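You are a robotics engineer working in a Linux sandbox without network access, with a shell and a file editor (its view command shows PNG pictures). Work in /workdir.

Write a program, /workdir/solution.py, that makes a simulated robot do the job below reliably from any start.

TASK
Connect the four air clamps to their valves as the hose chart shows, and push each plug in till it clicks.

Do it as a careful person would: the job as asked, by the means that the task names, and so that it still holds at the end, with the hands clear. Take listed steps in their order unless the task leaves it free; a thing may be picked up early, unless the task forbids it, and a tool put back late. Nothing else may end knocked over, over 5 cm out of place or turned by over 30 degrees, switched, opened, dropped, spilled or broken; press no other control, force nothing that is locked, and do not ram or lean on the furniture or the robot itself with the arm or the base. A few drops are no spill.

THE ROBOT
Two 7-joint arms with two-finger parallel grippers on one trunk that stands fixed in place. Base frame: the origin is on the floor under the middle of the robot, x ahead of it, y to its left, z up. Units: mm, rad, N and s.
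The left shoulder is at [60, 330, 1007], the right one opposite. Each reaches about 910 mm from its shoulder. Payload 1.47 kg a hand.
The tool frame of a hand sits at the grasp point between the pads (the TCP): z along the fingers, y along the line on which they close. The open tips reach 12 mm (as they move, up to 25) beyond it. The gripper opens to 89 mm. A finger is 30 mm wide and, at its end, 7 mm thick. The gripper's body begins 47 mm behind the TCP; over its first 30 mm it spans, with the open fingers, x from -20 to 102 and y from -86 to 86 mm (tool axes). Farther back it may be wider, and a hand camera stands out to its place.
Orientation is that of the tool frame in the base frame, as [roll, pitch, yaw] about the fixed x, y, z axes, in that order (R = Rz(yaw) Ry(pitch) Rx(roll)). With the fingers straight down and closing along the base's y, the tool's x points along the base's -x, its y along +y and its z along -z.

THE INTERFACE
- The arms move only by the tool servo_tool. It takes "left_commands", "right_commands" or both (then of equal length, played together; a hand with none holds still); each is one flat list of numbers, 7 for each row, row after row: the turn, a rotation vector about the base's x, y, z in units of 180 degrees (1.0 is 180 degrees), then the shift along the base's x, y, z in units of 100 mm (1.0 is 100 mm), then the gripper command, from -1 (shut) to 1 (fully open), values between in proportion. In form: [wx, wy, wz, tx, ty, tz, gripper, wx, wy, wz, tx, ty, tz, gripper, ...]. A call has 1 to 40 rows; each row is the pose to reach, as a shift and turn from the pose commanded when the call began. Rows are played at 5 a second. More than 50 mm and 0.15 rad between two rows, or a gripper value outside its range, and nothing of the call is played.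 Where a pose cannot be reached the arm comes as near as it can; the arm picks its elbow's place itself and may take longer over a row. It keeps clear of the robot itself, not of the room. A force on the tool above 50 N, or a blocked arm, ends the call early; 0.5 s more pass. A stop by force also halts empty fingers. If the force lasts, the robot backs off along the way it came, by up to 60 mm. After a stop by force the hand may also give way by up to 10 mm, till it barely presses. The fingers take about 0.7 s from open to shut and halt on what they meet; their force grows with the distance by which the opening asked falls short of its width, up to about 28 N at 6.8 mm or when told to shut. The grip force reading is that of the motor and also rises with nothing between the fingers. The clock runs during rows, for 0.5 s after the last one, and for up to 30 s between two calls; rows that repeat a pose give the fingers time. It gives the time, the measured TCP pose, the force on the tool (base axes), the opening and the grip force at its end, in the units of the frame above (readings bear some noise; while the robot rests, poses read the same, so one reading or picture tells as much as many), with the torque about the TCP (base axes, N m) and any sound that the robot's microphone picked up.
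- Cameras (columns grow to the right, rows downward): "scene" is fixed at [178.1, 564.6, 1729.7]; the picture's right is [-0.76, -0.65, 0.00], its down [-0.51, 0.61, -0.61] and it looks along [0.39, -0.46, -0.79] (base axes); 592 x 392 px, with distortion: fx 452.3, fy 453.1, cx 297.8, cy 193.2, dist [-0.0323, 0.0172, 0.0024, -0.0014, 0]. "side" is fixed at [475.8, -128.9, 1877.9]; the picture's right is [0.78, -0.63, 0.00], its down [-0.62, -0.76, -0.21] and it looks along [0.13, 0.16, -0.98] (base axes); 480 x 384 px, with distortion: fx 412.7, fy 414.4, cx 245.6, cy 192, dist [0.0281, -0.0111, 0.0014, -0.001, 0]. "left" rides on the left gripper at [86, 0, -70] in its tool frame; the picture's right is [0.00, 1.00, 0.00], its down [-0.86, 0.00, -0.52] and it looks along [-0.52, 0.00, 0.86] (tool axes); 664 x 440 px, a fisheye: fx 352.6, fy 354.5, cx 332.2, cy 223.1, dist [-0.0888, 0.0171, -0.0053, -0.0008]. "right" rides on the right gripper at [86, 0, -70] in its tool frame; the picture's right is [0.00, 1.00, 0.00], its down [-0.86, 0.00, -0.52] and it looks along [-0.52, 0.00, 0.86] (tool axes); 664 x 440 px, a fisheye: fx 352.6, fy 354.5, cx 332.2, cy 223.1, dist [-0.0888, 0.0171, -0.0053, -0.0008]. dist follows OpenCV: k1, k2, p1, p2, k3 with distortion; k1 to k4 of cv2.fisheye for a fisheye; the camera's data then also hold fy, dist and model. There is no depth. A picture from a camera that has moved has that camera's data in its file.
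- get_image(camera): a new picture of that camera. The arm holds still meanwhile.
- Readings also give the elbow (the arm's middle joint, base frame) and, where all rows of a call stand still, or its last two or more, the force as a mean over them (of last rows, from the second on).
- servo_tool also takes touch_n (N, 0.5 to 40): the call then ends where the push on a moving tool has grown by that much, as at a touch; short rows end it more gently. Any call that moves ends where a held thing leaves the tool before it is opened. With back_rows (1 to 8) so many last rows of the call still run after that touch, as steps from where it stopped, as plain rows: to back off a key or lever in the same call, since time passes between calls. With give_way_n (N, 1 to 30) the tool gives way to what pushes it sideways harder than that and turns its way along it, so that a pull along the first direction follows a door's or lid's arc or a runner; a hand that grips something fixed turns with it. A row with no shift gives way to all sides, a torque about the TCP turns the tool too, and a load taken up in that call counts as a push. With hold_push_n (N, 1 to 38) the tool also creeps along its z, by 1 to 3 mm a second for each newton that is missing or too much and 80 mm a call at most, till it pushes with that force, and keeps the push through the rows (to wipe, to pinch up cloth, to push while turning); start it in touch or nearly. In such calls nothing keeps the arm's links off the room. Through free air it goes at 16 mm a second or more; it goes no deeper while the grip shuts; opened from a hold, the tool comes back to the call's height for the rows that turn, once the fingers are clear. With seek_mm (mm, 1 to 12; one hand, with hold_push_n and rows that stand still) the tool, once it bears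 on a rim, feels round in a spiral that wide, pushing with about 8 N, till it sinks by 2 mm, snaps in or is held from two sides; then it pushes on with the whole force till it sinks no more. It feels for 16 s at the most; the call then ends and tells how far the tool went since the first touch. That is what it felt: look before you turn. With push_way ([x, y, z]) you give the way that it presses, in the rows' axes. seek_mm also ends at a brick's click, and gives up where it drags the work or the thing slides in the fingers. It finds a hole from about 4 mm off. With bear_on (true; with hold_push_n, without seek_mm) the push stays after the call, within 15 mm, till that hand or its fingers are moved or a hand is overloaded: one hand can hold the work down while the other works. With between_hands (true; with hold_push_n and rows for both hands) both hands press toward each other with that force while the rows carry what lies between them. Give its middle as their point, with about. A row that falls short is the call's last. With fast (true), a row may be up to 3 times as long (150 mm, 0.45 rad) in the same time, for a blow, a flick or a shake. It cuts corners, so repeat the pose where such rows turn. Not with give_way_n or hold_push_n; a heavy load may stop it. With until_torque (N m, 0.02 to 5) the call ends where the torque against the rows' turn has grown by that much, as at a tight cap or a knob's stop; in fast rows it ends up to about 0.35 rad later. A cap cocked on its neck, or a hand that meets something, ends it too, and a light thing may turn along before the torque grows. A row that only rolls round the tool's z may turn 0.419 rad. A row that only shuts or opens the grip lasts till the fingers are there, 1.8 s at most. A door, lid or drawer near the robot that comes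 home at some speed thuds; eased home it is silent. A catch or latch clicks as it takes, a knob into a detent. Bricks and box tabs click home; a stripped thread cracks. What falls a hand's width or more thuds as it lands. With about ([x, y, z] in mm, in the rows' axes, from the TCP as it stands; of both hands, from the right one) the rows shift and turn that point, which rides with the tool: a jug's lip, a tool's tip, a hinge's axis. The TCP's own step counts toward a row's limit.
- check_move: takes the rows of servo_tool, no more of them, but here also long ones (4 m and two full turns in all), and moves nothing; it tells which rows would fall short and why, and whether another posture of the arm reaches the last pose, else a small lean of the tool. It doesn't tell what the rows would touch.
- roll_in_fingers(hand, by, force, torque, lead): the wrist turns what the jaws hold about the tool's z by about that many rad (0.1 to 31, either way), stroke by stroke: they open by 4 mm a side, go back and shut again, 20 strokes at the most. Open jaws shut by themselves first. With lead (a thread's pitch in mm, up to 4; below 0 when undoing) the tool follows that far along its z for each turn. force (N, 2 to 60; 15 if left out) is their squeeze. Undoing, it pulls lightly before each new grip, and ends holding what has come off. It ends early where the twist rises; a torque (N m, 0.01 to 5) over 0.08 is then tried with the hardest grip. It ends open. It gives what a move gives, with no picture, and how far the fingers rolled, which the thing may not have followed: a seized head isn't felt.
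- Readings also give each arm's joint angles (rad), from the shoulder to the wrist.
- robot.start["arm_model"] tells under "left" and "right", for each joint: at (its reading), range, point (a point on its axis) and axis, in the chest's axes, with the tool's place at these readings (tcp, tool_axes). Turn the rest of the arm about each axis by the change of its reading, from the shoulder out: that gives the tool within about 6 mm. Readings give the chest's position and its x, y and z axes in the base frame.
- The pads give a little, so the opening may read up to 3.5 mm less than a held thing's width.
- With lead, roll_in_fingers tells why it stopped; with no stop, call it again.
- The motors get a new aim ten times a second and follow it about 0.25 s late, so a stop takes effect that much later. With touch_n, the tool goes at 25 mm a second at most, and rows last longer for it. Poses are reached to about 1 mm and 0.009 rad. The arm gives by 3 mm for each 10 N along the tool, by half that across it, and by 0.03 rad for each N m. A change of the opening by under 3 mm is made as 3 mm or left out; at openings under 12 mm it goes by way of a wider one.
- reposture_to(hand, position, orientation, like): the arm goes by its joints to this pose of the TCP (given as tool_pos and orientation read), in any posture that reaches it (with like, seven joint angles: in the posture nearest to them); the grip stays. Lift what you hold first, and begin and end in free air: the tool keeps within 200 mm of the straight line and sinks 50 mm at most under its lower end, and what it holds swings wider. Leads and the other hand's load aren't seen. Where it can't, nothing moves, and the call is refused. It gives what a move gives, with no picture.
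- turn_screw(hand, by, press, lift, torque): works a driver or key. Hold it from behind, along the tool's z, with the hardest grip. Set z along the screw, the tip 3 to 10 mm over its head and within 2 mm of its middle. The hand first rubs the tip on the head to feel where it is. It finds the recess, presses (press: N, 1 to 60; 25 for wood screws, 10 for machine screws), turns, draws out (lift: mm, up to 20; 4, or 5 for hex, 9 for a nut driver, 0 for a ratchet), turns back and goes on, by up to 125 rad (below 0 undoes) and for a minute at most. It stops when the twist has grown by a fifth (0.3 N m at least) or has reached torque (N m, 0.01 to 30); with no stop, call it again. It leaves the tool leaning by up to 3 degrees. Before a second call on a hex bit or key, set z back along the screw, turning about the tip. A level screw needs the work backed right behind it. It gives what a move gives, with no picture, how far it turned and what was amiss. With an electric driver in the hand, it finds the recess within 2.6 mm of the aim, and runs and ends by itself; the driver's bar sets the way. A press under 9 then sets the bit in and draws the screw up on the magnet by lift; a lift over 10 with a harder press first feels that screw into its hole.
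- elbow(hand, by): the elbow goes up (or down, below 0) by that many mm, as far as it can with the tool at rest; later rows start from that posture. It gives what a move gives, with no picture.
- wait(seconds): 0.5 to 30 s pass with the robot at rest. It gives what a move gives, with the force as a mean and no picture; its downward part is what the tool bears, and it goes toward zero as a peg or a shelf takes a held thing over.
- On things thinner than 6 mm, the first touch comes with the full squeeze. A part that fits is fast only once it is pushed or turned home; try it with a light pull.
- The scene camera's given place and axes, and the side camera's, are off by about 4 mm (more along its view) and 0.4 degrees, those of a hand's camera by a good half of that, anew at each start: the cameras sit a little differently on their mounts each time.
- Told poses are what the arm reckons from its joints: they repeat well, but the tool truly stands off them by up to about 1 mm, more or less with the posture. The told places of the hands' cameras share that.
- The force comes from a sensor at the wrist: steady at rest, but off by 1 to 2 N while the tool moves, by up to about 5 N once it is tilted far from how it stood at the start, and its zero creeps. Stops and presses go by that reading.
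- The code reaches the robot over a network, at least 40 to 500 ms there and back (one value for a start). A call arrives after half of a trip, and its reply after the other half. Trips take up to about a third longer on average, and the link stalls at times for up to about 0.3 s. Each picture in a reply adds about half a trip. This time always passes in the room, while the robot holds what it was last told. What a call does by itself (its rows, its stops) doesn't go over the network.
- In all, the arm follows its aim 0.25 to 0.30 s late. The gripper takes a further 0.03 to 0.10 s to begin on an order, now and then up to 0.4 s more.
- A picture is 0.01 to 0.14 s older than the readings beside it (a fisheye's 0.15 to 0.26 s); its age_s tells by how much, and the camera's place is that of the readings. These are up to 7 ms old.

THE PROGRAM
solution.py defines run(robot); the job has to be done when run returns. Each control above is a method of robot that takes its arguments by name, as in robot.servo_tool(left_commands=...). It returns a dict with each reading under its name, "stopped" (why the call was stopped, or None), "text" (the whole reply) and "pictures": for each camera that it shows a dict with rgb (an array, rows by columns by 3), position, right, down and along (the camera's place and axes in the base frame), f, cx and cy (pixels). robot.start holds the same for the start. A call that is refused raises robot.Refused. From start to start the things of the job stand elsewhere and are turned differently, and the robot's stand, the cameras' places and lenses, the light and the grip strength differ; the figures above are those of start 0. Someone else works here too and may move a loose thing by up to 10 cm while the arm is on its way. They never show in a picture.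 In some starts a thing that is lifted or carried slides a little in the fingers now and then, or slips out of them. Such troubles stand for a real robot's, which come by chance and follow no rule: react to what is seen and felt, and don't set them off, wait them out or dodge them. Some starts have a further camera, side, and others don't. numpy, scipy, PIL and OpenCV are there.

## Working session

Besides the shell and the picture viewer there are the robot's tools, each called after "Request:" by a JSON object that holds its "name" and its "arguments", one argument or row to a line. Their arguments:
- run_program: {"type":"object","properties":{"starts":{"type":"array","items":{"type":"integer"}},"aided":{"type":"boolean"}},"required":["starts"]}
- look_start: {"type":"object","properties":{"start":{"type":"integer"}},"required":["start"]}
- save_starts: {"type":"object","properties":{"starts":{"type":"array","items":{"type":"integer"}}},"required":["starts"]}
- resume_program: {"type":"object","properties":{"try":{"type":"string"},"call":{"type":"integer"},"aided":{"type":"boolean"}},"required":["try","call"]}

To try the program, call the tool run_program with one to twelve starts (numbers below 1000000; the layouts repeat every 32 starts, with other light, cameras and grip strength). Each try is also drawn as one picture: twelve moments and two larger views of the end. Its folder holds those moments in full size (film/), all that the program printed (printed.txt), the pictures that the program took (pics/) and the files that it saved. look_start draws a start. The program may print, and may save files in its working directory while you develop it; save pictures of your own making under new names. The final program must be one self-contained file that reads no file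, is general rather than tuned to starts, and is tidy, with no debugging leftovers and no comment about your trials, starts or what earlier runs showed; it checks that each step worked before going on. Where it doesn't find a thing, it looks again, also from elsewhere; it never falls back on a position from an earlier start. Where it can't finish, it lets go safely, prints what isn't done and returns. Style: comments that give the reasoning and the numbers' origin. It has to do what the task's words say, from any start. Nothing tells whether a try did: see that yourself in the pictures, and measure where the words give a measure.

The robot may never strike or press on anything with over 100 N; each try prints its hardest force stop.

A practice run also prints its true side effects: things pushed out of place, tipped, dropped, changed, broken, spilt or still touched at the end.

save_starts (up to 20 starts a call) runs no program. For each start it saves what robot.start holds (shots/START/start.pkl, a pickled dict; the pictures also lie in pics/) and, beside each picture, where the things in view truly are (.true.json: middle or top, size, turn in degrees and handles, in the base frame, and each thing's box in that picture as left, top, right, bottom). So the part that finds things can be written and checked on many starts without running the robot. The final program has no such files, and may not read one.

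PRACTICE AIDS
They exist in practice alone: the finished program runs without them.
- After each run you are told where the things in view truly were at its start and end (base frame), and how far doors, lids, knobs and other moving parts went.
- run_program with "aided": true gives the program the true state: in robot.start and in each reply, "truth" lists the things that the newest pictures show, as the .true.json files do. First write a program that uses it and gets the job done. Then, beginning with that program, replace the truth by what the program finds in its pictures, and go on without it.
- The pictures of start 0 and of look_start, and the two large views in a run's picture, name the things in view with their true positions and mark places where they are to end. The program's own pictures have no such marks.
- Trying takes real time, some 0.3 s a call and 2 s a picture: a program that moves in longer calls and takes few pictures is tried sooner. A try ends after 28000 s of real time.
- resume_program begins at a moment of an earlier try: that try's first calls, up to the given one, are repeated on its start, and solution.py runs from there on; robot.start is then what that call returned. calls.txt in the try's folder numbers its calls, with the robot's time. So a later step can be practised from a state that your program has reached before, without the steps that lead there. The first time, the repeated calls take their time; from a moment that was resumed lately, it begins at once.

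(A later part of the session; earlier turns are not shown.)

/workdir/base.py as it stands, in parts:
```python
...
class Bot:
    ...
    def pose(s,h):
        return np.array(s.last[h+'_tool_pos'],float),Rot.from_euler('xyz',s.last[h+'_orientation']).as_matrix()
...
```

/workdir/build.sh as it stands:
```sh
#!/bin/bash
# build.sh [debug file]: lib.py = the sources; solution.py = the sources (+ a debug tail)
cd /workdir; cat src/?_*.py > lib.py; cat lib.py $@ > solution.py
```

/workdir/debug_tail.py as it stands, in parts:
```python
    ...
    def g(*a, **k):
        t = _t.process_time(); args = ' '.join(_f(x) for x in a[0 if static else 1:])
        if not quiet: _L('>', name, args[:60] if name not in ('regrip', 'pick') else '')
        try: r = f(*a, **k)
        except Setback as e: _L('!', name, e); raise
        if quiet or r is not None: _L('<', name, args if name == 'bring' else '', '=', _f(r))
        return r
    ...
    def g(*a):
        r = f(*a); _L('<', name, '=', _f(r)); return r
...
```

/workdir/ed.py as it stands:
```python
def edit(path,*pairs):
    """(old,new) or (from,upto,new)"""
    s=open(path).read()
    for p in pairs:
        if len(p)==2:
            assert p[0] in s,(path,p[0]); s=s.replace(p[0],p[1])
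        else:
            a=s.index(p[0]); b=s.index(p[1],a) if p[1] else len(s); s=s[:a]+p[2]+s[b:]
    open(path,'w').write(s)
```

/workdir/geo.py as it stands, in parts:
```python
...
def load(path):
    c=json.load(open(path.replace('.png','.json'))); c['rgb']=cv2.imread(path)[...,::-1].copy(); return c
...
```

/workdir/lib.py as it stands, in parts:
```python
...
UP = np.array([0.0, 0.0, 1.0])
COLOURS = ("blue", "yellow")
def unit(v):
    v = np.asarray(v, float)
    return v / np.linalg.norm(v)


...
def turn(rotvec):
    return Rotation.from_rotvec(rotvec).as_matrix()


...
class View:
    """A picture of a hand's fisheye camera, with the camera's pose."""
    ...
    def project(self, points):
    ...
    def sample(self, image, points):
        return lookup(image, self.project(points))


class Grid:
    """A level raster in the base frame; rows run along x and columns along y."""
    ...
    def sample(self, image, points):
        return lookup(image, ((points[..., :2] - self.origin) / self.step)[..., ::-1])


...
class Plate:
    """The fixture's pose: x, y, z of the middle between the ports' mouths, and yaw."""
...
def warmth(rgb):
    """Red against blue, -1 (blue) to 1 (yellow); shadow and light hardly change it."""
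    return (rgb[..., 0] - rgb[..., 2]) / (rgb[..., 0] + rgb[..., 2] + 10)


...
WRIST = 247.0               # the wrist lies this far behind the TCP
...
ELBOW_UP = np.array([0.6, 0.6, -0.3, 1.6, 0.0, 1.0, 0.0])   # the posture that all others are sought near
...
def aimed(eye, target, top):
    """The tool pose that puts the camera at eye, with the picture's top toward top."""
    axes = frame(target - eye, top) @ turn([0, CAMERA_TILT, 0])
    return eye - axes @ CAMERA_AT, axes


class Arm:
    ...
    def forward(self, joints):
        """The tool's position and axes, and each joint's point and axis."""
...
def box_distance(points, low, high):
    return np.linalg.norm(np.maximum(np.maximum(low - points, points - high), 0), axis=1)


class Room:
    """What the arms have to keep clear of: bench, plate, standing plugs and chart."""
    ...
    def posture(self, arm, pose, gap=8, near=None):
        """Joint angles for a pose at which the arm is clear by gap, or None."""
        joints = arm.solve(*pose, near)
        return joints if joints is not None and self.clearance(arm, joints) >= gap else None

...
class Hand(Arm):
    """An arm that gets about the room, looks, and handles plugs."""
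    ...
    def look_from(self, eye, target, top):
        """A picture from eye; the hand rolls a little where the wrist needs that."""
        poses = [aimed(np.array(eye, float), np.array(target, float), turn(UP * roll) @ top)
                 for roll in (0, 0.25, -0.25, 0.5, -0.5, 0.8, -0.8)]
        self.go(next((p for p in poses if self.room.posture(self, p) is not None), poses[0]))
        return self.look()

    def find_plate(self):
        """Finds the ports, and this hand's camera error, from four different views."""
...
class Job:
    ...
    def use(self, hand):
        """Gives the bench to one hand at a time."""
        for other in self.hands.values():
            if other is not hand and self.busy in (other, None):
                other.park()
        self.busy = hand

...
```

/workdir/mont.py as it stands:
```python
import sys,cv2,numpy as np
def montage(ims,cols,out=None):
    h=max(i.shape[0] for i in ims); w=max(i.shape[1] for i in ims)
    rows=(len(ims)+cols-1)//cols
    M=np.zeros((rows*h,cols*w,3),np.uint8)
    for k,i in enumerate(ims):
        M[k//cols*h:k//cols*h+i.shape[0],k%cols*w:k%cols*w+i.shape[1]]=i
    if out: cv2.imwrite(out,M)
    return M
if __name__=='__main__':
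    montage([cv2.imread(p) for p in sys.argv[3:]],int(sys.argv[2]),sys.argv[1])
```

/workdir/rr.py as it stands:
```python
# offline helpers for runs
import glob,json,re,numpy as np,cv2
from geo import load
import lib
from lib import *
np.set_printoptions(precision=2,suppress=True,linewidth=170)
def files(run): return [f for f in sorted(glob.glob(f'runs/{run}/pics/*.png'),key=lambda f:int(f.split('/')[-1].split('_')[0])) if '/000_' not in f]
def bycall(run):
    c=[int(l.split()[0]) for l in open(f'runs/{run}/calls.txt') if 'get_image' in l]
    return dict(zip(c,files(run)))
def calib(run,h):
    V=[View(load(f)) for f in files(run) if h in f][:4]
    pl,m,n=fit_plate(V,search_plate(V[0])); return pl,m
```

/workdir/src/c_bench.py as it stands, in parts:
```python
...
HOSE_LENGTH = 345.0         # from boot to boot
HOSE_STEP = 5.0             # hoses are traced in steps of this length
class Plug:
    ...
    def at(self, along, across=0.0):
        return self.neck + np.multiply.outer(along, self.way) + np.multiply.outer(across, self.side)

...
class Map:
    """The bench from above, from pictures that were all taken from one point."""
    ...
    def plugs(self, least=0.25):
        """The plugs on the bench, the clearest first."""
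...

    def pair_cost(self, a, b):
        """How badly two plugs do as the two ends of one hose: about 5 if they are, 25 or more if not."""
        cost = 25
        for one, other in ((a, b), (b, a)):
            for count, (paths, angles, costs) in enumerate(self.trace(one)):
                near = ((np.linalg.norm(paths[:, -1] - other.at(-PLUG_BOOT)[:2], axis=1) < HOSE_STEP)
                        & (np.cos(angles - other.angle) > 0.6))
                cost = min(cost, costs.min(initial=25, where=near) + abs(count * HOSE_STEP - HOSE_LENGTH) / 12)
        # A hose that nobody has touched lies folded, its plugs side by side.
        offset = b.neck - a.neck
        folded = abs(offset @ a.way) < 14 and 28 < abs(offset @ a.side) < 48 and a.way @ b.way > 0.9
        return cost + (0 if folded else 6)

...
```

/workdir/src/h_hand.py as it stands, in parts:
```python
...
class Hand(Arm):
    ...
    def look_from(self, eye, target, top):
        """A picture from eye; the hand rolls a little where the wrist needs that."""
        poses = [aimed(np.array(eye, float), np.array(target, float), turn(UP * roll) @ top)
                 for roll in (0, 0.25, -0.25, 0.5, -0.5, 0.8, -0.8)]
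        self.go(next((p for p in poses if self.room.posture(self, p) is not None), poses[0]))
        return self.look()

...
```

```bash
cd /workdir && grep -B12 -m1 'fell short' runs/016_start2/log.txt | cut -c1-160 | head -8; awk '{c=substr($2,2)+0} c>=326 && c<=424' runs/016_start2/log.txt | sed 's/ q \[[^]]*\]//; s/  */ /g' | cut -c1-100 | awk 'NR<12 || NR%5==0 || /sight|seat/' ; python3 -c "
import json;d=json.load(open('shots/0/pics/000_side.true.json'));print(len(d), str(d)[:500])"; python3 - <<'E'
from lib import *; import pickle
class Rb: start=pickle.load(open('shots/0/start.pkl','rb'))
h=Hand(Rb,'left',Room()); print(h.limits.round(2).tolist(), h.pivots[0])
for q4 in (0,.2,.4,.55,.8,1):
    q=ELBOW_UP.copy(); q[3]=q4; p,a,pv,_=h.forward(q); print(q4, np.linalg.norm(p-WRIST*a[:,2]-h.pivots[0]).round())
E
```

```text
 885.5 #653 plugs (y(771,150,-90|0.79) y(809,151,-79|0.71) b(830,87,-65|0.63) b(795,72,-66|0.63) y(740,4,127|0.37))
 885.5 #653 < hoses = ((b(830,87,-65|0.63) b(795,72,-66|0.63)))
 885.5 #653 < hoses = ((y(771,150,-90|0.79) y(809,151,-79|0.71)))
 885.5 #653 clutter 0.20
 885.5 #653 > pick 
 887.4 #654     repos 0 [779.6 182.3 942.7] F [ 0.5  1.4 -1. ] w 88.4 q [-0.1  0.9  0.1  1.   1.   1.2 -1.8]   
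 888.8 #655     servo 3 [780.7 182.9 833.3] F [ 0.3  1.6 -0.8] w 88.4 q [-0.1  1.1  0.2  1.   1.   1.1 -2. ]   
 889.9 #657 plugs (y(809,150,-88|0.95) y(771,150,-91|0.90) b(815,123,110|0.24))
 439.3 #327 plugs (y(663,316,95|0.55))
 440.6 #328 servo 2 [675.2 294.1 832.9] F [ 0. 0.1 -0.8] w 88.7 
 441.7 #330 plugs (y(661,315,92|0.59))
 441.7 #330 < inspect = y(662,314,93|0.46)t18
 443.4 #331 servo 5 [662.3 317.6 782.7] F [-0.2 0.1 -0.3] w 20.0 
 446.0 #332 servo 12 [662.1 317.6 772.2] F [-0.3 0.1 0.5] w 20.0 stopped in row 10 (left hand): the 
 446.8 #333 servo 1 [662.1 317.6 773.4] F [-0.2 0.2 -0.3] w 20.0 
 448.0 #334 servo 2 [661.3 317.2 773.4] F [-0.4 0.2 -0.3] w 12.8 
 448.0 #334 < pick = (G[y(662,314,93|0.46)t18 30] -4.69)
 456.6 #335 servo 40 [ 631.1 70.5 1000. ] F [-0.2 0.3 -0.2] w 12.8 
 460.8 #336 servo 17 [ 694.6 -129.8 849.9] F [-0.2 0.6 -0.4] w 12.8 
 461.9 #338 < sight = -7.7/-29.6
 470.2 #341 servo 3 [ 695.3 -129.6 824. ] F [-0.3 0.8 -0.4] w 12.8 
 474.7 #346 servo 2 [ 696.2 -129.5 819. ] F [-0.5 2. 7.3] w 12.8 
 480.2 #351 servo 2 [ 695.9 -129.7 827.7] F [-0.3 0.7 -0.8] w 12.8 
 484.9 #356 servo 2 [ 691.1 -130.2 821.1] F [-0.5 2. 4.5] w 12.8 
 490.5 #361 servo 2 [ 691.1 -130. 821.1] F [-0.6 1.2 2.2] w 12.8 
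 496.9 #366 servo 1 [ 699.6 -129.3 821.2] F [-0.4 1. -0.6] w 12.8 
 501.7 #371 servo 2 [ 699.9 -129.6 820.8] F [-0.7 1.7 10.8] w 12.8 
 506.6 #376 servo 1 [ 695.7 -132.8 825.7] F [-0.2 0.8 -0.6] w 12.8 
 511.4 #381 servo 2 [ 695.6 -132.6 820.8] F [-0.9 2. 7.3] w 12.8 
 517.4 #386 servo 2 [ 695.4 -132.7 827.2] F [-0.2 0.9 -0.6] w 12.8 
 522.1 #391 servo 2 [ 695.4 -125.8 820.7] F [0.6 1. 3.8] w 12.8 
 527.6 #396 servo 2 [ 695. -125.8 820.7] F [-1.3 2.2 2.6] w 12.8 
 532.7 #401 servo 1 [ 686.9 -129.9 821.7] F [0. 1.1 0. ] w 12.8 
 537.3 #406 servo 2 [ 684.1 -131.3 813.5] F [-2.4 0.3 5.5] w 12.8 
 539.3 #408 < seat = [-0.2 1.1 -0.2]
 541.4 #410 servo 2 [ 683.4 -131.4 811.9] F [-3.1 0.8 16. ] w 12.8 
 547.4 #416 < sight = -2.4/10.0
 551.7 #419 ! regrip the fingers shut to 0.0 mm, which is not the plug alone
 553.2 #420 servo 2 [ 697.4 -128.9 827.5] F [-0.2 0.9 -0.4] w 20.0 
2 {'time_s': 0.0, 'things': [{'name': 'blue hose', 'centre': [618.0, 442.0, 743.0], 'corners': [[591.0, 360.0, 746.0], [668.0, 497.0, 742.0], [640.0, 514.0, 742.0], [558.0, 377.0, 746.0]], 'top_z': 746.0, 'box': [151, 71, 171, 123]}, {'name': 'blue hose plug', 'centre': [582.0, 342.0, 746.0], 'size': [11.0, 13.0, 44.0], 'yaw': 105.0, 'tilt': 90, 'foot_top_z': [740.0, 751.0], 'box': [169, 120, 174, 135]}, {'name': 'blue hose plug', 'centre': [548.0, 360.0, 746.0], 'size': [11.0, 13.0, 44.0], 'yaw':
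[[-3.05, 3.05], [-2.02, 2.06], [-3.05, 3.05], [-0.05, 3.16], [-3.05, 3.05], [-1.66, 3.11], [-3.05, 3.05]] [  60.232  329.776 1006.7  ]
0 703.0
0.2 715.0
0.4 721.0
0.55 720.0
0.8 711.0
1 696.0
```

```bash
cd /workdir && python3 - <<'E'
import cv2,glob
from mont import montage
ims=[cv2.imread(f'runs/016_start{s}/m_{c:04d}.jpg') for s,c in ((8,595),(8,629),(1,45),(1,350),(6,43),(6,300),(2,45),(2,262),(4,43),(4,259),(0,294),(8,43))]
ims=[cv2.resize(i,None,fx=.4,fy=.4,interpolation=cv2.INTER_AREA) for i in ims]
montage(ims,4,'v/a.png')
E
```

```text
(no output)
```

View /workdir/v/a.png

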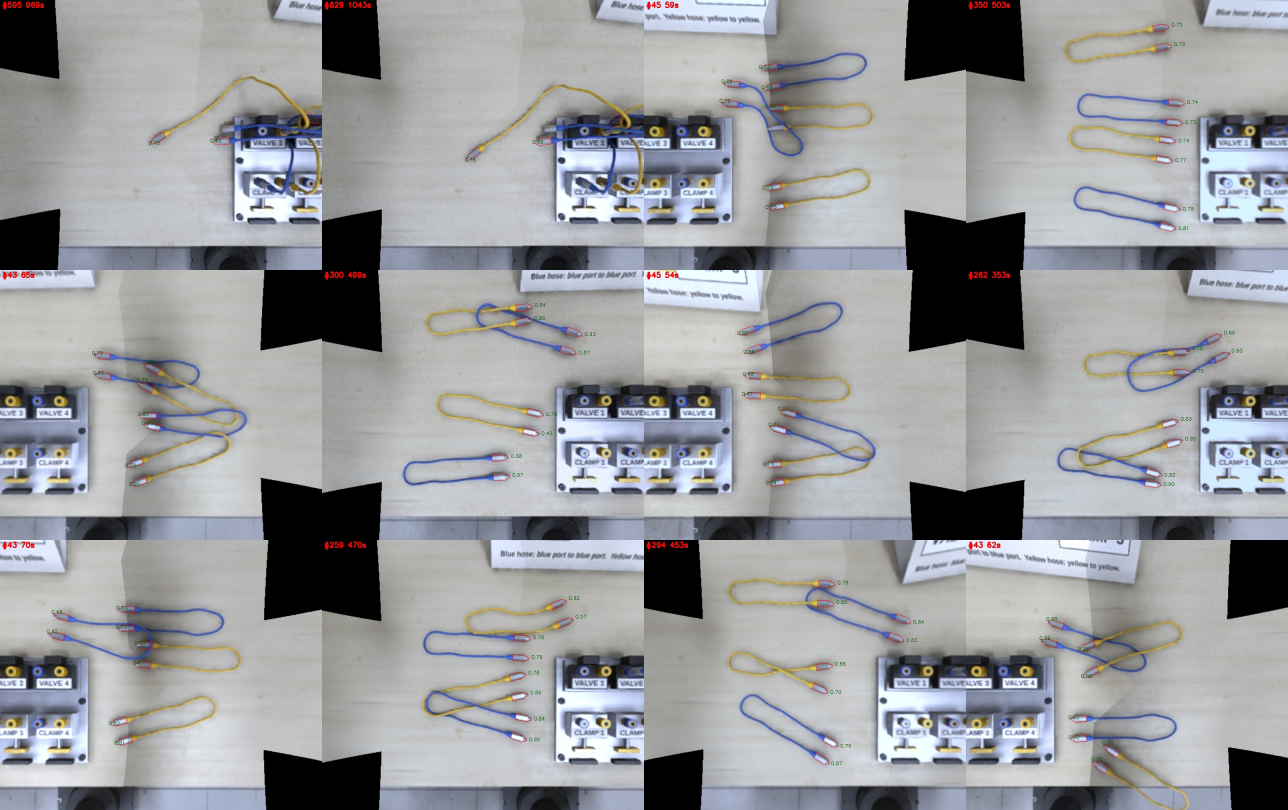

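```bash
cd /workdir && python3 - <<'E'
from ed import edit
edit('src/c_bench.py',
("""    def pair_cost(self, a, b):""",
'''    def uncovered(self, plug):
        """For how many mm behind a plug no hose of the other colour lies over its own."""
        course = np.r_[plug.at(np.array([0, -HOSE_STEP]))[:, :2], self.course(plug)]
        points = np.linspace(course[:-1], course[1:], 5, endpoint=False, axis=1)
        across = np.diff(course, axis=0)[:, None, ::-1] * [1, -1] / HOSE_STEP
        own = np.max([self.grid.sample(self.colour[plug.colour], points + k * across) for k in range(-2, 3)], 0)
        other = self.grid.sample(self.colour[COLOURS[1 - COLOURS.index(plug.colour)]], points)
        return np.flatnonzero(((other > 0.4) & (own < 0.25)).ravel()).min(initial=HOSE_LENGTH)

    def pair_cost(self, a, b):'''))
E
./build.sh debug_tail.py
cat >> rr.py <<'E'
_cal={}
def survey(run,call):
    B=bycall(run); cs=sorted(B); f=B[call]; f0=B[cs[cs.index(call)-1]]; h='left' if 'left' in f else 'right'
    if (run,h) not in _cal: _cal[run,h]=calib(run,h)
    pl,m=_cal[run,h]; c=pl.centre; s=1 if h=='left' else -1
    return Map([View(load(x),m) for x in (f0,f)],pl,(c[0]-220,c[0]+300),sorted([c[1],c[1]+620*s]))
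def draw(m,k=1.):
    im=np.uint8(np.clip(m.rgb*1.2,0,255))[...,::-1].copy(); im=cv2.resize(im,None,fx=k,fy=k,interpolation=cv2.INTER_CUBIC)[::-1,::-1].copy(); H,W=im.shape[:2]
    def px(p): g=((np.asarray(p)[:2]-m.grid.origin)/m.grid.step+.5)*k; return (int(round(W-g[1]-.5)),int(round(H-g[0]-.5)))
    return im,px
E
cat > t15.py <<'E'
from rr import *; from mont import montage
ims=[]
for s,c in ((8,533),(1,45),(6,43),(6,300),(2,45),(2,262),(4,43),(4,259),(0,294),(8,43),(0,43),(8,316)):
    m=survey(f'016_start{s}',c); im,px=draw(m,1.); P=[]
    for p in m.plugs():
        if p.score<.4: continue
        u=m.uncovered(p); P.append(px(p.neck))
        if u<HOSE_LENGTH:
            cv2.putText(im,'%d'%u,px(p.at(40)),0,.45,(0,0,255),1); cv2.circle(im,px(m.course(p)[max(0,int(u)//5-2)]),7,(0,0,255) if p.colour=='blue' else (0,130,0),1)
    P=np.mean(P,0); x0=int(np.clip(P[0]+(-220 if m.eye[1]>m.plate.centre[1] else -90),0,620-310)); y0=int(np.clip(P[1]-170,0,520-340))
    ims.append(im[y0:y0+340,x0:x0+310])
montage(ims,4,'v/a.png')
E
python3 t15.py
```

```text
(no output)
```

View /workdir/v/a.png

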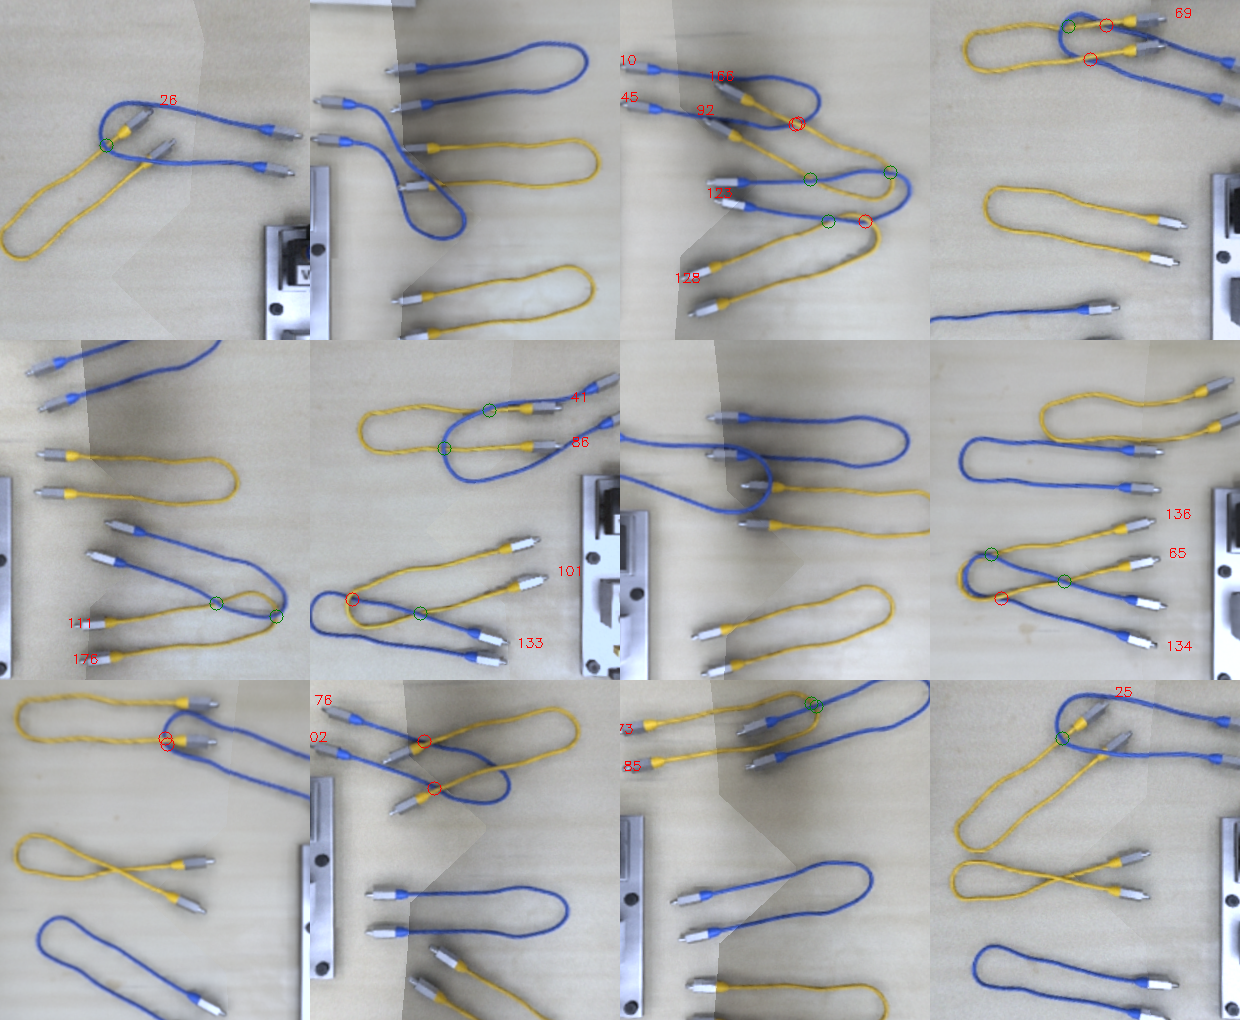

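```bash
cd /workdir && python3 - <<'E'
import re,glob,collections
import numpy as np
rows=[]
for f in sorted(glob.glob('runs/016_*/log.txt')):
    cur=None
    for l in open(f):
        if '< seat' in l and 'None' not in l: cur=[f[14:15]+l.split()[1]]
        elif cur is not None:
            if 'snap' in l: cur.append('S%.0f'%float(re.search(r'F \[(.*?)\]',l)[1].split()[2]))
            elif '< sight' in l: cur.append(l.split('/')[-1].strip())
            elif '> regrip' in l: cur.append('rg')
            elif 'press_home' in l: rows.append(cur); cur=None
odd=[r for r in rows if not ((len(r)==3 and r[1][0]=='S') or (len(r)==6 and r[4][0]=='S' and float(r[1])<7))]
print(len(rows)); 
for r in odd: print(' '.join(r))
E
```

```text
100
0#379 5.0 rg 2.1 S18 5.1 rg 3.1 3.3
0#452 2.0 rg 2.1 S19 7.6 rg 2.5 2.5
0#525 1.9 rg 1.6 S19 5.8 rg 3.1 3.4
0#614 5.5 rg 5.5 S16 6.7 rg 9.1 9.2
0#896 S18 8.0 rg 8.0 9.0
0#1373 7.4 rg 7.8 S11 9.5
1#626 11.8 rg 5.0 S16 11.1
1#862 13.6 rg 4.8 S20 9.8
2#408 10.0 rg
2#1070 S18 8.5 rg 8.8 8.8
4#425 6.2 rg 6.0 6.9 rg 6.5 S15 10.5
4#500 8.4 rg 8.5 S8 10.2
4#695 6.0 rg -0.5 S23 8.5 rg 5.0 8.5
4#937 5.2 rg 5.0 S17 8.7 rg 8.8 9.1
6#680 11.6 rg 4.8 S17 7.2 rg 5.0 7.7
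6#746 9.9 rg
6#910 5.3 rg 3.1 S22 7.1 rg 4.8 6.3
6#983 6.9 rg
6#1085 7.7 rg 6.8 S15 7.5 rg 7.0 8.7
6#1150 5.8 rg 5.3 6.7 rg 8.5 S15 10.6
8#496 7.7 rg 7.5 S14 9.6
```

```bash
cd /workdir && cat > exp3.py <<'E'


def _exp(robot):
    job = Job(robot); right = job.hands['right']
    job.use(right); right.find_plate()
    c = right.plate.centre
    for eye, target in (([-130, -60, 260], [330, 0, 130]), ([-60, 60, 240], [330, 100, 130]), ([-60, -160, 240], [330, -140, 130])):
        try: right.look_from(c + eye, c + target, [0, 0, -1])
        except Setback as e: print(e)
_run = _exp
E
./build.sh debug_tail.py exp3.py; python3 - <<'E'
from lib import *; import pickle
np.set_printoptions(precision=2,suppress=True)
class Rb: start=pickle.load(open('shots/0/start.pkl','rb'))
room=Room(); h=Hand(Rb,'right',room)
for cy in (-120,82):
    room.plate=pl=Plate([668.5,cy,794,0]); room.bench=pl.bench; c=pl.centre
    for eye, target in (([-130, -60, 260], [330, 0, 130]), ([-60, 60, 240], [330, 100, 130]), ([-60, -160, 240], [330, -140, 130])):
        for top in (1,-1):
            p=aimed(c+eye,c+target,top*UP); print(cy,top,p[0],room.posture(h,p))
E
```

```text
-120 1 [ 628.13 -168.31  989.77] [ 0.91  0.91 -0.62  2.23  0.45 -1.55  0.4 ]
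-120 -1 [ 648.18 -165.69 1061.91] [ 0.59  0.01 -0.32  2.09 -0.32  0.31 -2.73]
-120 1 [698.4  -50.78 969.74] [ 1.09  1.22 -0.72  1.72  0.78 -1.17  0.28]
-120 -1 [ 718.53  -48.71 1041.87] [ 0.68  0.39 -0.29  1.65 -0.32  0.42 -2.54]
-120 1 [ 698.68 -275.38  969.65] [ 0.55  1.01 -0.55  2.    0.28 -1.53  0.4 ]
-120 -1 [ 718.97 -274.33 1041.76] None
82 1 [628.13  33.69 989.77] [ 1.31  1.14 -0.68  1.76  0.95 -1.16  0.11]
82 -1 [ 648.18   36.31 1061.91] [ 0.83  0.31 -0.25  1.67 -0.51  0.54 -2.29]
82 1 [698.4  151.22 969.74] [ 1.51  1.95 -1.85  1.44 -0.34  0.09  2.31]
82 -1 [ 718.53  153.29 1041.87] [ 0.85  0.93 -0.31  0.77 -0.23  0.85 -2.4 ]
82 1 [698.68 -73.38 969.65] [ 1.13  1.24 -0.78  1.76  0.83 -1.14  0.32]
82 -1 [ 718.97  -72.33 1041.76] [ 0.68  0.37 -0.31  1.68 -0.35  0.42 -2.5 ]
```

```bash
cd /workdir && python3 - <<'E'
from ed import edit
edit('src/h_hand.py',
("""        poses = [aimed(np.array(eye, float), np.array(target, float), turn(UP * roll) @ top)
                 for roll in""","""        eye, target = np.array(eye, float), np.array(target, float)
        poses = [aimed(eye, target, turn(unit(eye - target) * roll) @ top)
                 for roll in"""))
E
./build.sh debug_tail.py exp3.py
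```

```text
(no output)
```

Request:
{"name": "run_program", "arguments": {
  "starts": [0,1,2,6,10,13]
}}

```text
start 0: the program ran to its end; ended at 45 s after 32 calls; force stops 0; side effects: none; picture: runs/017_start0/film.png
truly, at the start (base frame, mm): blue hose middle [618.0, 442.0, 743.0]; blue hose plug middle [582.0, 342.0, 746.0], turned 105.0 degrees; blue hose plug middle [548.0, 360.0, 746.0], turned 52.0 degrees; yellow hose middle [549.0, -259.0, 743.0]; yellow hose plug middle [571.0, -154.0, 746.0], turned 88.0 degrees; yellow hose plug middle [533.0, -153.0, 746.0], turned 88.0 degrees; blue hose middle [664.0, -245.0, 743.0]; blue hose plug middle [660.0, -138.0, 746.0], turned 102.0 degrees; blue hose plug middle [623.0, -146.0, 746.0], turned 102.0 degrees; yellow hose middle [721.0, 461.0, 744.0]; yellow hose plug middle [724.0, 357.0, 746.0], turned -84.0 degrees; yellow hose plug middle [683.0, 364.0, 746.0], turned -109.0 degrees; blue hose middle [836.0, 311.0, 743.0]; blue hose plug middle [817.0, 205.0, 746.0], turned 3.0 degrees; blue hose plug middle [781.0, 219.0, 746.0], turned 41.0 degrees; yellow hose middle [833.0, -189.0, 743.0]
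truly, at the end (base frame, mm): blue hose middle [618.0, 442.0, 743.0]; blue hose plug middle [582.0, 342.0, 746.0], turned 105.0 degrees; blue hose plug middle [548.0, 360.0, 746.0], turned 52.0 degrees; yellow hose middle [549.0, -259.0, 743.0]; yellow hose plug middle [571.0, -154.0, 746.0], turned 88.0 degrees; yellow hose plug middle [533.0, -153.0, 746.0], turned 88.0 degrees; blue hose middle [664.0, -245.0, 743.0]; blue hose plug middle [660.0, -138.0, 746.0], turned 102.0 degrees; blue hose plug middle [623.0, -146.0, 746.0], turned 102.0 degrees; yellow hose middle [721.0, 461.0, 744.0]; yellow hose plug middle [724.0, 357.0, 746.0], turned -84.0 degrees; yellow hose plug middle [683.0, 364.0, 746.0], turned -109.0 degrees; blue hose middle [836.0, 311.0, 743.0]; blue hose plug middle [817.0, 205.0, 746.0], turned 3.0 degrees; blue hose plug middle [781.0, 219.0, 746.0], turned 41.0 degrees; yellow hose middle [833.0, -189.0, 743.0]
end t=45 real=39 calls=32

start 1: the program ran to its end; ended at 38 s after 30 calls; force stops 0; side effects: none; picture: runs/017_start1/film.png
truly, at the start (base frame, mm): blue hose middle [573.0, 264.0, 743.0]; blue hose plug middle [569.0, 157.0, 746.0], turned 78.0 degrees; blue hose plug middle [532.0, 165.0, 746.0], turned 78.0 degrees; yellow hose middle [608.0, -430.0, 743.0]; yellow hose plug middle [610.0, -323.0, 746.0], turned 99.0 degrees; yellow hose plug middle [572.0, -329.0, 746.0], turned 99.0 degrees; blue hose middle [730.0, -320.0, 746.0]; blue hose plug middle [806.0, -245.0, 746.0], turned 47.0 degrees; blue hose plug middle [768.0, -242.0, 746.0], turned 160.0 degrees; yellow hose middle [696.0, 273.0, 743.0]; yellow hose plug middle [699.0, 166.0, 746.0], turned 81.0 degrees;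 yellow hose plug middle [661.0, 172.0, 746.0], turned 81.0 degrees; blue hose middle [761.0, 257.0, 743.0]; blue hose plug middle [770.0, 150.0, 746.0], turned 85.0 degrees; blue hose plug middle [732.0, 153.0, 746.0], turned 84.0 degrees; yellow hose middle [745.0, -435.0, 743.0]
truly, at the end (base frame, mm): blue hose middle [573.0, 264.0, 743.0]; blue hose plug middle [569.0, 157.0, 746.0], turned 78.0 degrees; blue hose plug middle [532.0, 165.0, 746.0], turned 78.0 degrees; yellow hose middle [608.0, -430.0, 743.0]; yellow hose plug middle [610.0, -323.0, 746.0], turned 99.0 degrees; yellow hose plug middle [572.0, -329.0, 746.0], turned 99.0 degrees; blue hose middle [730.0, -320.0, 746.0]; blue hose plug middle [806.0, -245.0, 746.0], turned 47.0 degrees; blue hose plug middle [768.0, -242.0, 746.0], turned 160.0 degrees; yellow hose middle [696.0, 273.0, 743.0]; yellow hose plug middle [699.0, 166.0, 746.0], turned 81.0 degrees; yellow hose plug middle [661.0, 172.0, 746.0], turned 81.0 degrees; blue hose middle [761.0, 257.0, 743.0]; blue hose plug middle [770.0, 150.0, 746.0], turned 85.0 degrees; blue hose plug middle [732.0, 153.0, 746.0], turned 84.0 degrees; yellow hose middle [745.0, -435.0, 743.0]
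end t=37 real=33 calls=30

start 2: the program ran to its end; ended at 34 s after 30 calls; force stops 0; side effects: none; picture: runs/017_start2/film.png
truly, at the start (base frame, mm): blue hose middle [591.0, 296.0, 743.0]; blue hose plug middle [580.0, 192.0, 746.0], turned -107.0 degrees; blue hose plug middle [557.0, 194.0, 746.0], turned 36.0 degrees; yellow hose middle [593.0, -431.0, 743.0]; yellow hose plug middle [595.0, -324.0, 746.0], turned 88.0 degrees; yellow hose plug middle [560.0, -329.0, 746.0], turned 84.0 degrees; blue hose middle [641.0, -443.0, 744.0]; blue hose plug middle [692.0, -353.0, 746.0], turned 161.0 degrees; blue hose plug middle [661.0, -334.0, 746.0], turned 163.0 degrees; yellow hose middle [625.0, 258.0, 744.0]; yellow hose plug middle [672.0, 161.0, 746.0], turned 170.0 degrees; yellow hose plug middle [634.0, 153.0, 746.0], turned -170.0 degrees; blue hose middle [781.0, 166.0, 744.0]; blue hose plug middle [834.0, 77.0, 746.0], turned 88.0 degrees; blue hose plug middle [799.0, 61.0, 746.0], turned 141.0 degrees; yellow hose middle [740.0, -390.0, 743.0]
truly, at the end (base frame, mm): blue hose middle [591.0, 296.0, 743.0]; blue hose plug middle [580.0, 192.0, 746.0], turned -107.0 degrees; blue hose plug middle [557.0, 194.0, 746.0], turned 36.0 degrees; yellow hose middle [593.0, -431.0, 743.0]; yellow hose plug middle [595.0, -324.0, 746.0], turned 88.0 degrees; yellow hose plug middle [560.0, -329.0, 746.0], turned 84.0 degrees; blue hose middle [641.0, -443.0, 744.0]; blue hose plug middle [692.0, -353.0, 746.0], turned 161.0 degrees; blue hose plug middle [661.0, -334.0, 746.0], turned 163.0 degrees; yellow hose middle [625.0, 258.0, 744.0]; yellow hose plug middle [672.0, 161.0, 746.0], turned 170.0 degrees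; yellow hose plug middle [634.0, 153.0, 746.0], turned -170.0 degrees; blue hose middle [781.0, 166.0, 744.0]; blue hose plug middle [834.0, 77.0, 746.0], turned 88.0 degrees; blue hose plug middle [799.0, 61.0, 746.0], turned 141.0 degrees; yellow hose middle [740.0, -390.0, 743.0]
end t=34 real=31 calls=30

start 6: the program ran to its end; ended at 44 s after 30 calls; force stops 0; side effects: none; picture: runs/017_start6/film.png
truly, at the start (base frame, mm): blue hose middle [580.0, 416.0, 743.0]; blue hose plug middle [607.0, 312.0, 746.0], turned 94.0 degrees; blue hose plug middle [569.0, 309.0, 746.0], turned 94.0 degrees; yellow hose middle [614.0, -338.0, 744.0]; yellow hose plug middle [598.0, -235.0, 746.0], turned -166.0 degrees; yellow hose plug middle [562.0, -242.0, 746.0], turned 175.0 degrees; blue hose middle [674.0, -369.0, 745.0]; blue hose plug middle [688.0, -261.0, 746.0], turned -46.0 degrees; blue hose plug middle [666.0, -268.0, 746.0], turned -88.0 degrees; yellow hose middle [698.0, 351.0, 743.0]; yellow hose plug middle [694.0, 244.0, 746.0], turned 77.0 degrees; yellow hose plug middle [657.0, 252.0, 746.0], turned 77.0 degrees; blue hose middle [865.0, 275.0, 743.0]; blue hose plug middle [850.0, 169.0, 746.0], turned 141.0 degrees; blue hose plug middle [814.0, 180.0, 746.0], turned 145.0 degrees; yellow hose middle [713.0, -357.0, 744.0]
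truly, at the end (base frame, mm): blue hose middle [580.0, 416.0, 743.0]; blue hose plug middle [607.0, 312.0, 746.0], turned 94.0 degrees; blue hose plug middle [569.0, 309.0, 746.0], turned 94.0 degrees; yellow hose middle [614.0, -338.0, 744.0]; yellow hose plug middle [598.0, -235.0, 746.0], turned -166.0 degrees; yellow hose plug middle [562.0, -242.0, 746.0], turned 175.0 degrees; blue hose middle [674.0, -369.0, 745.0]; blue hose plug middle [688.0, -261.0, 746.0], turned -46.0 degrees; blue hose plug middle [666.0, -268.0, 746.0], turned -88.0 degrees; yellow hose middle [698.0, 351.0, 743.0]; yellow hose plug middle [694.0, 244.0, 746.0], turned 77.0 degrees; yellow hose plug middle [657.0, 252.0, 746.0], turned 77.0 degrees; blue hose middle [865.0, 275.0, 743.0]; blue hose plug middle [850.0, 169.0, 746.0], turned 141.0 degrees; blue hose plug middle [814.0, 180.0, 746.0], turned 145.0 degrees; yellow hose middle [713.0, -357.0, 744.0]
end t=43 real=34 calls=30

start 10: the program ran to its end; ended at 42 s after 30 calls; force stops 0; side effects: none; picture: runs/017_start10/film.png
truly, at the start (base frame, mm): blue hose middle [559.0, 411.0, 743.0]; blue hose plug middle [616.0, 320.0, 746.0], turned 112.0 degrees; blue hose plug middle [581.0, 306.0, 746.0], turned 111.0 degrees; yellow hose middle [556.0, -306.0, 743.0]; yellow hose plug middle [571.0, -200.0, 746.0], turned 92.0 degrees; yellow hose plug middle [533.0, -201.0, 746.0], turned 92.0 degrees; blue hose middle [627.0, -286.0, 743.0]; blue hose plug middle [650.0, -181.0, 746.0], turned 88.0 degrees; blue hose plug middle [612.0, -180.0, 746.0], turned 88.0 degrees; yellow hose middle [743.0, 211.0, 749.0]; yellow hose plug middle [831.0, 146.0, 746.0], turned -177.0 degrees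; yellow hose plug middle [798.0, 127.0, 746.0], turned -157.0 degrees; blue hose middle [650.0, 352.0, 743.0]; blue hose plug middle [694.0, 253.0, 746.0], turned 87.0 degrees; blue hose plug middle [657.0, 244.0, 746.0], turned 103.0 degrees; yellow hose middle [688.0, -287.0, 743.0]
truly, at the end (base frame, mm): blue hose middle [559.0, 411.0, 743.0]; blue hose plug middle [616.0, 320.0, 746.0], turned 112.0 degrees; blue hose plug middle [581.0, 306.0, 746.0], turned 111.0 degrees; yellow hose middle [556.0, -306.0, 743.0]; yellow hose plug middle [571.0, -200.0, 746.0], turned 92.0 degrees; yellow hose plug middle [533.0, -201.0, 746.0], turned 92.0 degrees; blue hose middle [627.0, -286.0, 743.0]; blue hose plug middle [650.0, -181.0, 746.0], turned 88.0 degrees; blue hose plug middle [612.0, -180.0, 746.0], turned 88.0 degrees; yellow hose middle [743.0, 211.0, 749.0]; yellow hose plug middle [831.0, 146.0, 746.0], turned -177.0 degrees; yellow hose plug middle [798.0, 127.0, 746.0], turned -157.0 degrees; blue hose middle [650.0, 352.0, 743.0]; blue hose plug middle [694.0, 253.0, 746.0], turned 87.0 degrees; blue hose plug middle [657.0, 244.0, 746.0], turned 103.0 degrees; yellow hose middle [688.0, -287.0, 743.0]
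end t=42 real=32 calls=30

start 13: the program ran to its end; ended at 48 s after 30 calls; force stops 0; side effects: none; picture: runs/017_start13/film.png
truly, at the start (base frame, mm): blue hose middle [555.0, 297.0, 743.0]; blue hose plug middle [619.0, 211.0, 746.0], turned 117.0 degrees; blue hose plug middle [585.0, 194.0, 746.0], turned 116.0 degrees; yellow hose middle [529.0, -368.0, 743.0]; yellow hose plug middle [592.0, -282.0, 746.0], turned 64.0 degrees; yellow hose plug middle [558.0, -265.0, 746.0], turned 64.0 degrees; blue hose middle [683.0, -369.0, 743.0]; blue hose plug middle [685.0, -266.0, 746.0], turned 38.0 degrees; blue hose plug middle [648.0, -266.0, 746.0], turned 109.0 degrees; yellow hose middle [688.0, 323.0, 743.0]; yellow hose plug middle [704.0, 217.0, 746.0], turned 88.0 degrees; yellow hose plug middle [666.0, 218.0, 746.0], turned 88.0 degrees; blue hose middle [786.0, 196.0, 743.0]; blue hose plug middle [823.0, 92.0, 746.0], turned 98.0 degrees; blue hose plug middle [785.0, 93.0, 746.0], turned 81.0 degrees; yellow hose middle [809.0, -283.0, 747.0]
truly, at the end (base frame, mm): blue hose middle [555.0, 297.0, 743.0]; blue hose plug middle [619.0, 211.0, 746.0], turned 117.0 degrees; blue hose plug middle [585.0, 194.0, 746.0], turned 116.0 degrees; yellow hose middle [529.0, -368.0, 743.0]; yellow hose plug middle [592.0, -282.0, 746.0], turned 64.0 degrees; yellow hose plug middle [558.0, -265.0, 746.0], turned 64.0 degrees; blue hose middle [683.0, -369.0, 743.0]; blue hose plug middle [685.0, -266.0, 746.0], turned 38.0 degrees; blue hose plug middle [648.0, -266.0, 746.0], turned 109.0 degrees; yellow hose middle [688.0, 323.0, 743.0]; yellow hose plug middle [704.0, 217.0, 746.0], turned 88.0 degrees;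 yellow hose plug middle [666.0, 218.0, 746.0], turned 88.0 degrees; blue hose middle [786.0, 196.0, 743.0]; blue hose plug middle [823.0, 92.0, 746.0], turned 98.0 degrees; blue hose plug middle [785.0, 93.0, 746.0], turned 81.0 degrees; yellow hose middle [809.0, -283.0, 747.0]
end t=48 real=38 calls=30
```

```bash
cd /workdir && python3 - <<'E'
from rr import *; from mont import montage
ims=[cv2.resize(cv2.imread(files(f'017_start{s}')[4]),None,fx=.6,fy=.6,interpolation=cv2.INTER_AREA) for s in (0,1,2,6,10,13)]
montage(ims,3,'v/a.png')
E
```

```text
(no output)
```

View /workdir/v/a.png

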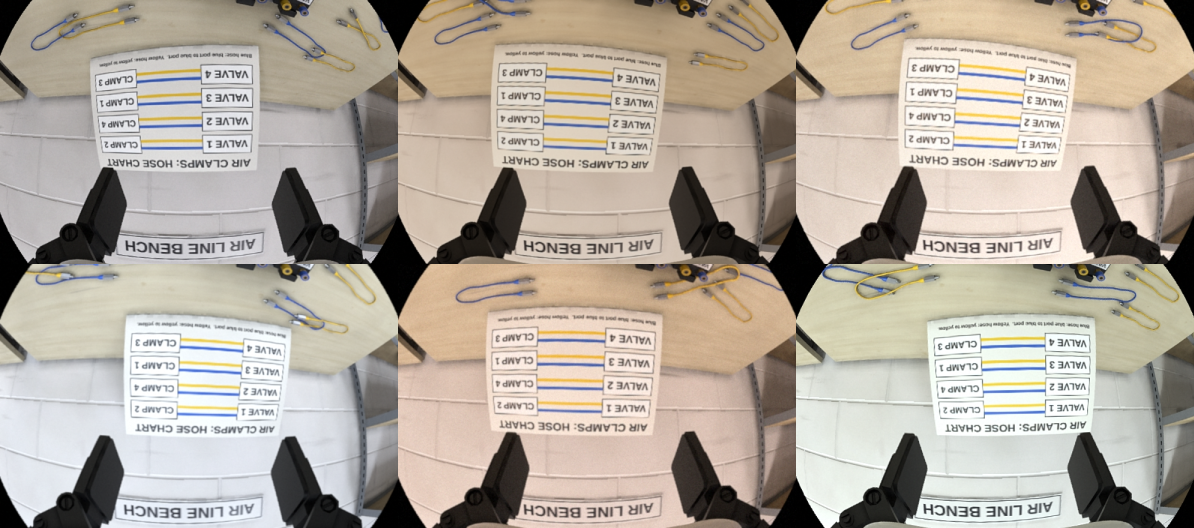

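```bash
cd /workdir && cat > src/d_chart.py <<'E'


# ------------------------------------------------------------ the hose chart

# The chart, measured from pictures (mm, to the right and down from its lines' middle).
# In each row a blue and a yellow line join a valve's name to a clamp's.
LINE_HALF, ROW_PITCH, LINE_GAP = 73.0, 53.0, 19.0
ROW_DOWN = (np.arange(4) - 1.5) * ROW_PITCH
LINE_ENDS = np.array([(side * LINE_HALF, row + shift * LINE_GAP)
                      for shift in (-0.5, 0.5) for row in ROW_DOWN for side in (-1, 1)])


class Chart:
    """The chart's pose: x, y, z of its lines' middle, yaw, and how far it leans back."""

    def __init__(self, pose):
        self.centre = np.array(pose[:3])
        # Its own axes point to the right, down and into the board.
        self.axes = turn(UP * pose[3]) @ turn([0, pose[4], 0]) @ np.array([[0, 0, 1], [-1, 0, 0], [0, -1, 0]])

    def points(self, places):
        return self.centre + places @ self.axes[:, :2].T

    def distance(self, points):
        return box_distance((points - self.centre) @ self.axes, [-195, -175, -3], [195, 140, 100])


def line_ends(view, guess):
    """Pixels of the ends of the chart's eight lines, in the order of LINE_ENDS, or None."""
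    places = Grid((-480, 480), (-220, 220), 0, 1.5).points[..., :2]
    tint = warmth(view.sample(view.rgb, guess.points(places)))
    # Taking off the surroundings' tint leaves what is narrow and coloured, in any light.
    tint -= cv2.medianBlur(np.uint8(127 * tint + 128), 31) / 127 - 128 / 127
    strokes = []
    for sign in (-1, 1):
        count, labels, stats, _ = cv2.connectedComponentsWithStats(np.uint8(sign * tint > 0.15))
        strokes.append([])
        for label in np.flatnonzero(stats[1:, cv2.CC_STAT_AREA] > 80) + 1:
            spots = places[labels == label]
            sizes, ways = np.linalg.eigh(np.cov(spots.T))
            if sizes[1] > 100 * sizes[0] and abs(ways[0, 1]) > 0.9:
                half = np.sqrt(3 * sizes[1]) * ways[:, 1] * np.sign(ways[0, 1])
                strokes[-1].append(spots.mean(0) + [-half, half])
    for blue in strokes[0]:
        length = np.linalg.norm(blue[1] - blue[0])
        stacks = [sorted((s for s in kind if np.abs(s - blue)[:, 0].max() < 0.3 * length), key=lambda s: s[0, 1])
                  for kind in strokes]
        if [len(stack) for stack in stacks] == [4, 4]:
            return view.project(guess.points(np.reshape(stacks, (-1, 2))))
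    return None
E
./build.sh; cat > t16.py <<'E'
from rr import *
import lib
for s in (0,1,2,6,10,13):
    run=f'017_start{s}'; pl,m=calib(run,'right'); V=[View(load(f),m) for f in files(run)[4:]]
    g=np.r_[pl.centre+[300,0,60],0,.5]; E=[line_ends(v,Chart(g)) for v in V]
    def lay(x): return np.array([(sd*x[0],(r-1.5)*x[1]+sh*x[2]) for sh in (-.5,.5) for r in range(4) for sd in (-1,1)])
    f=lambda x:np.concatenate([(v.project(Chart(x).points(lay(x[5:])))-e).ravel() for v,e in zip(V,E) if e is not None])
    r=least_squares(f,np.r_[g,73,53,19],x_scale=[1,1,1,.01,.01,1,1,1]); print(s,[e is not None for e in E],r.x,np.abs(r.fun).max().round(1),pl.centre)
    if s==0:
        P=Grid((-260,260),(-220,200),0,.5).points[...,:2]; im=V[0].sample(V[0].rgb,Chart(r.x).points(P)).transpose(1,0,2)[...,::-1].astype(np.uint8).copy()
        for a in range(-250,251,50): cv2.line(im,(2*(a+260),0),(2*(a+260),14),(0,0,255),1); cv2.putText(im,str(a),(2*(a+260)-12,28),0,.4,(0,0,255))
        for a in range(-200,200,50): cv2.line(im,(0,2*(a+220)),(14,2*(a+220)),(0,0,255),1); cv2.putText(im,str(a),(16,2*(a+220)+4),0,.4,(0,0,255))
        cv2.imwrite('v/a.png',im)
E
python3 t16.py
```

```text
0 [True, True, True] [993.33   8.49 873.17   0.18   0.53  76.15  53.92  17.89] 1.8 [667.82  79.6  793.74]
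1 [True, True, True] [ 985.12 -118.6   873.86   -0.03    0.53   75.63   54.02   18.  ] 3.1 [668.95 -69.5  793.79]
2 [True, True, True] [978.79 -92.14 872.61  -0.07   0.54  75.82  54.1   17.95] 1.8 [668.67 -71.07 793.53]
6 [True, True, True] [1004.22   59.31  873.5     0.02    0.54   75.56   53.88   17.94] 3.0 [667.94  29.45 794.03]
10 [True, True, True] [977.57 -36.75 875.15   0.05   0.53  75.1   53.89  17.9 ] 3.8 [668.98  28.76 793.96]
13 [True, True, True] [989.89  18.52 873.59   0.21   0.53  75.75  53.78  17.85] 1.5 [667.62 -21.98 794.65]
```

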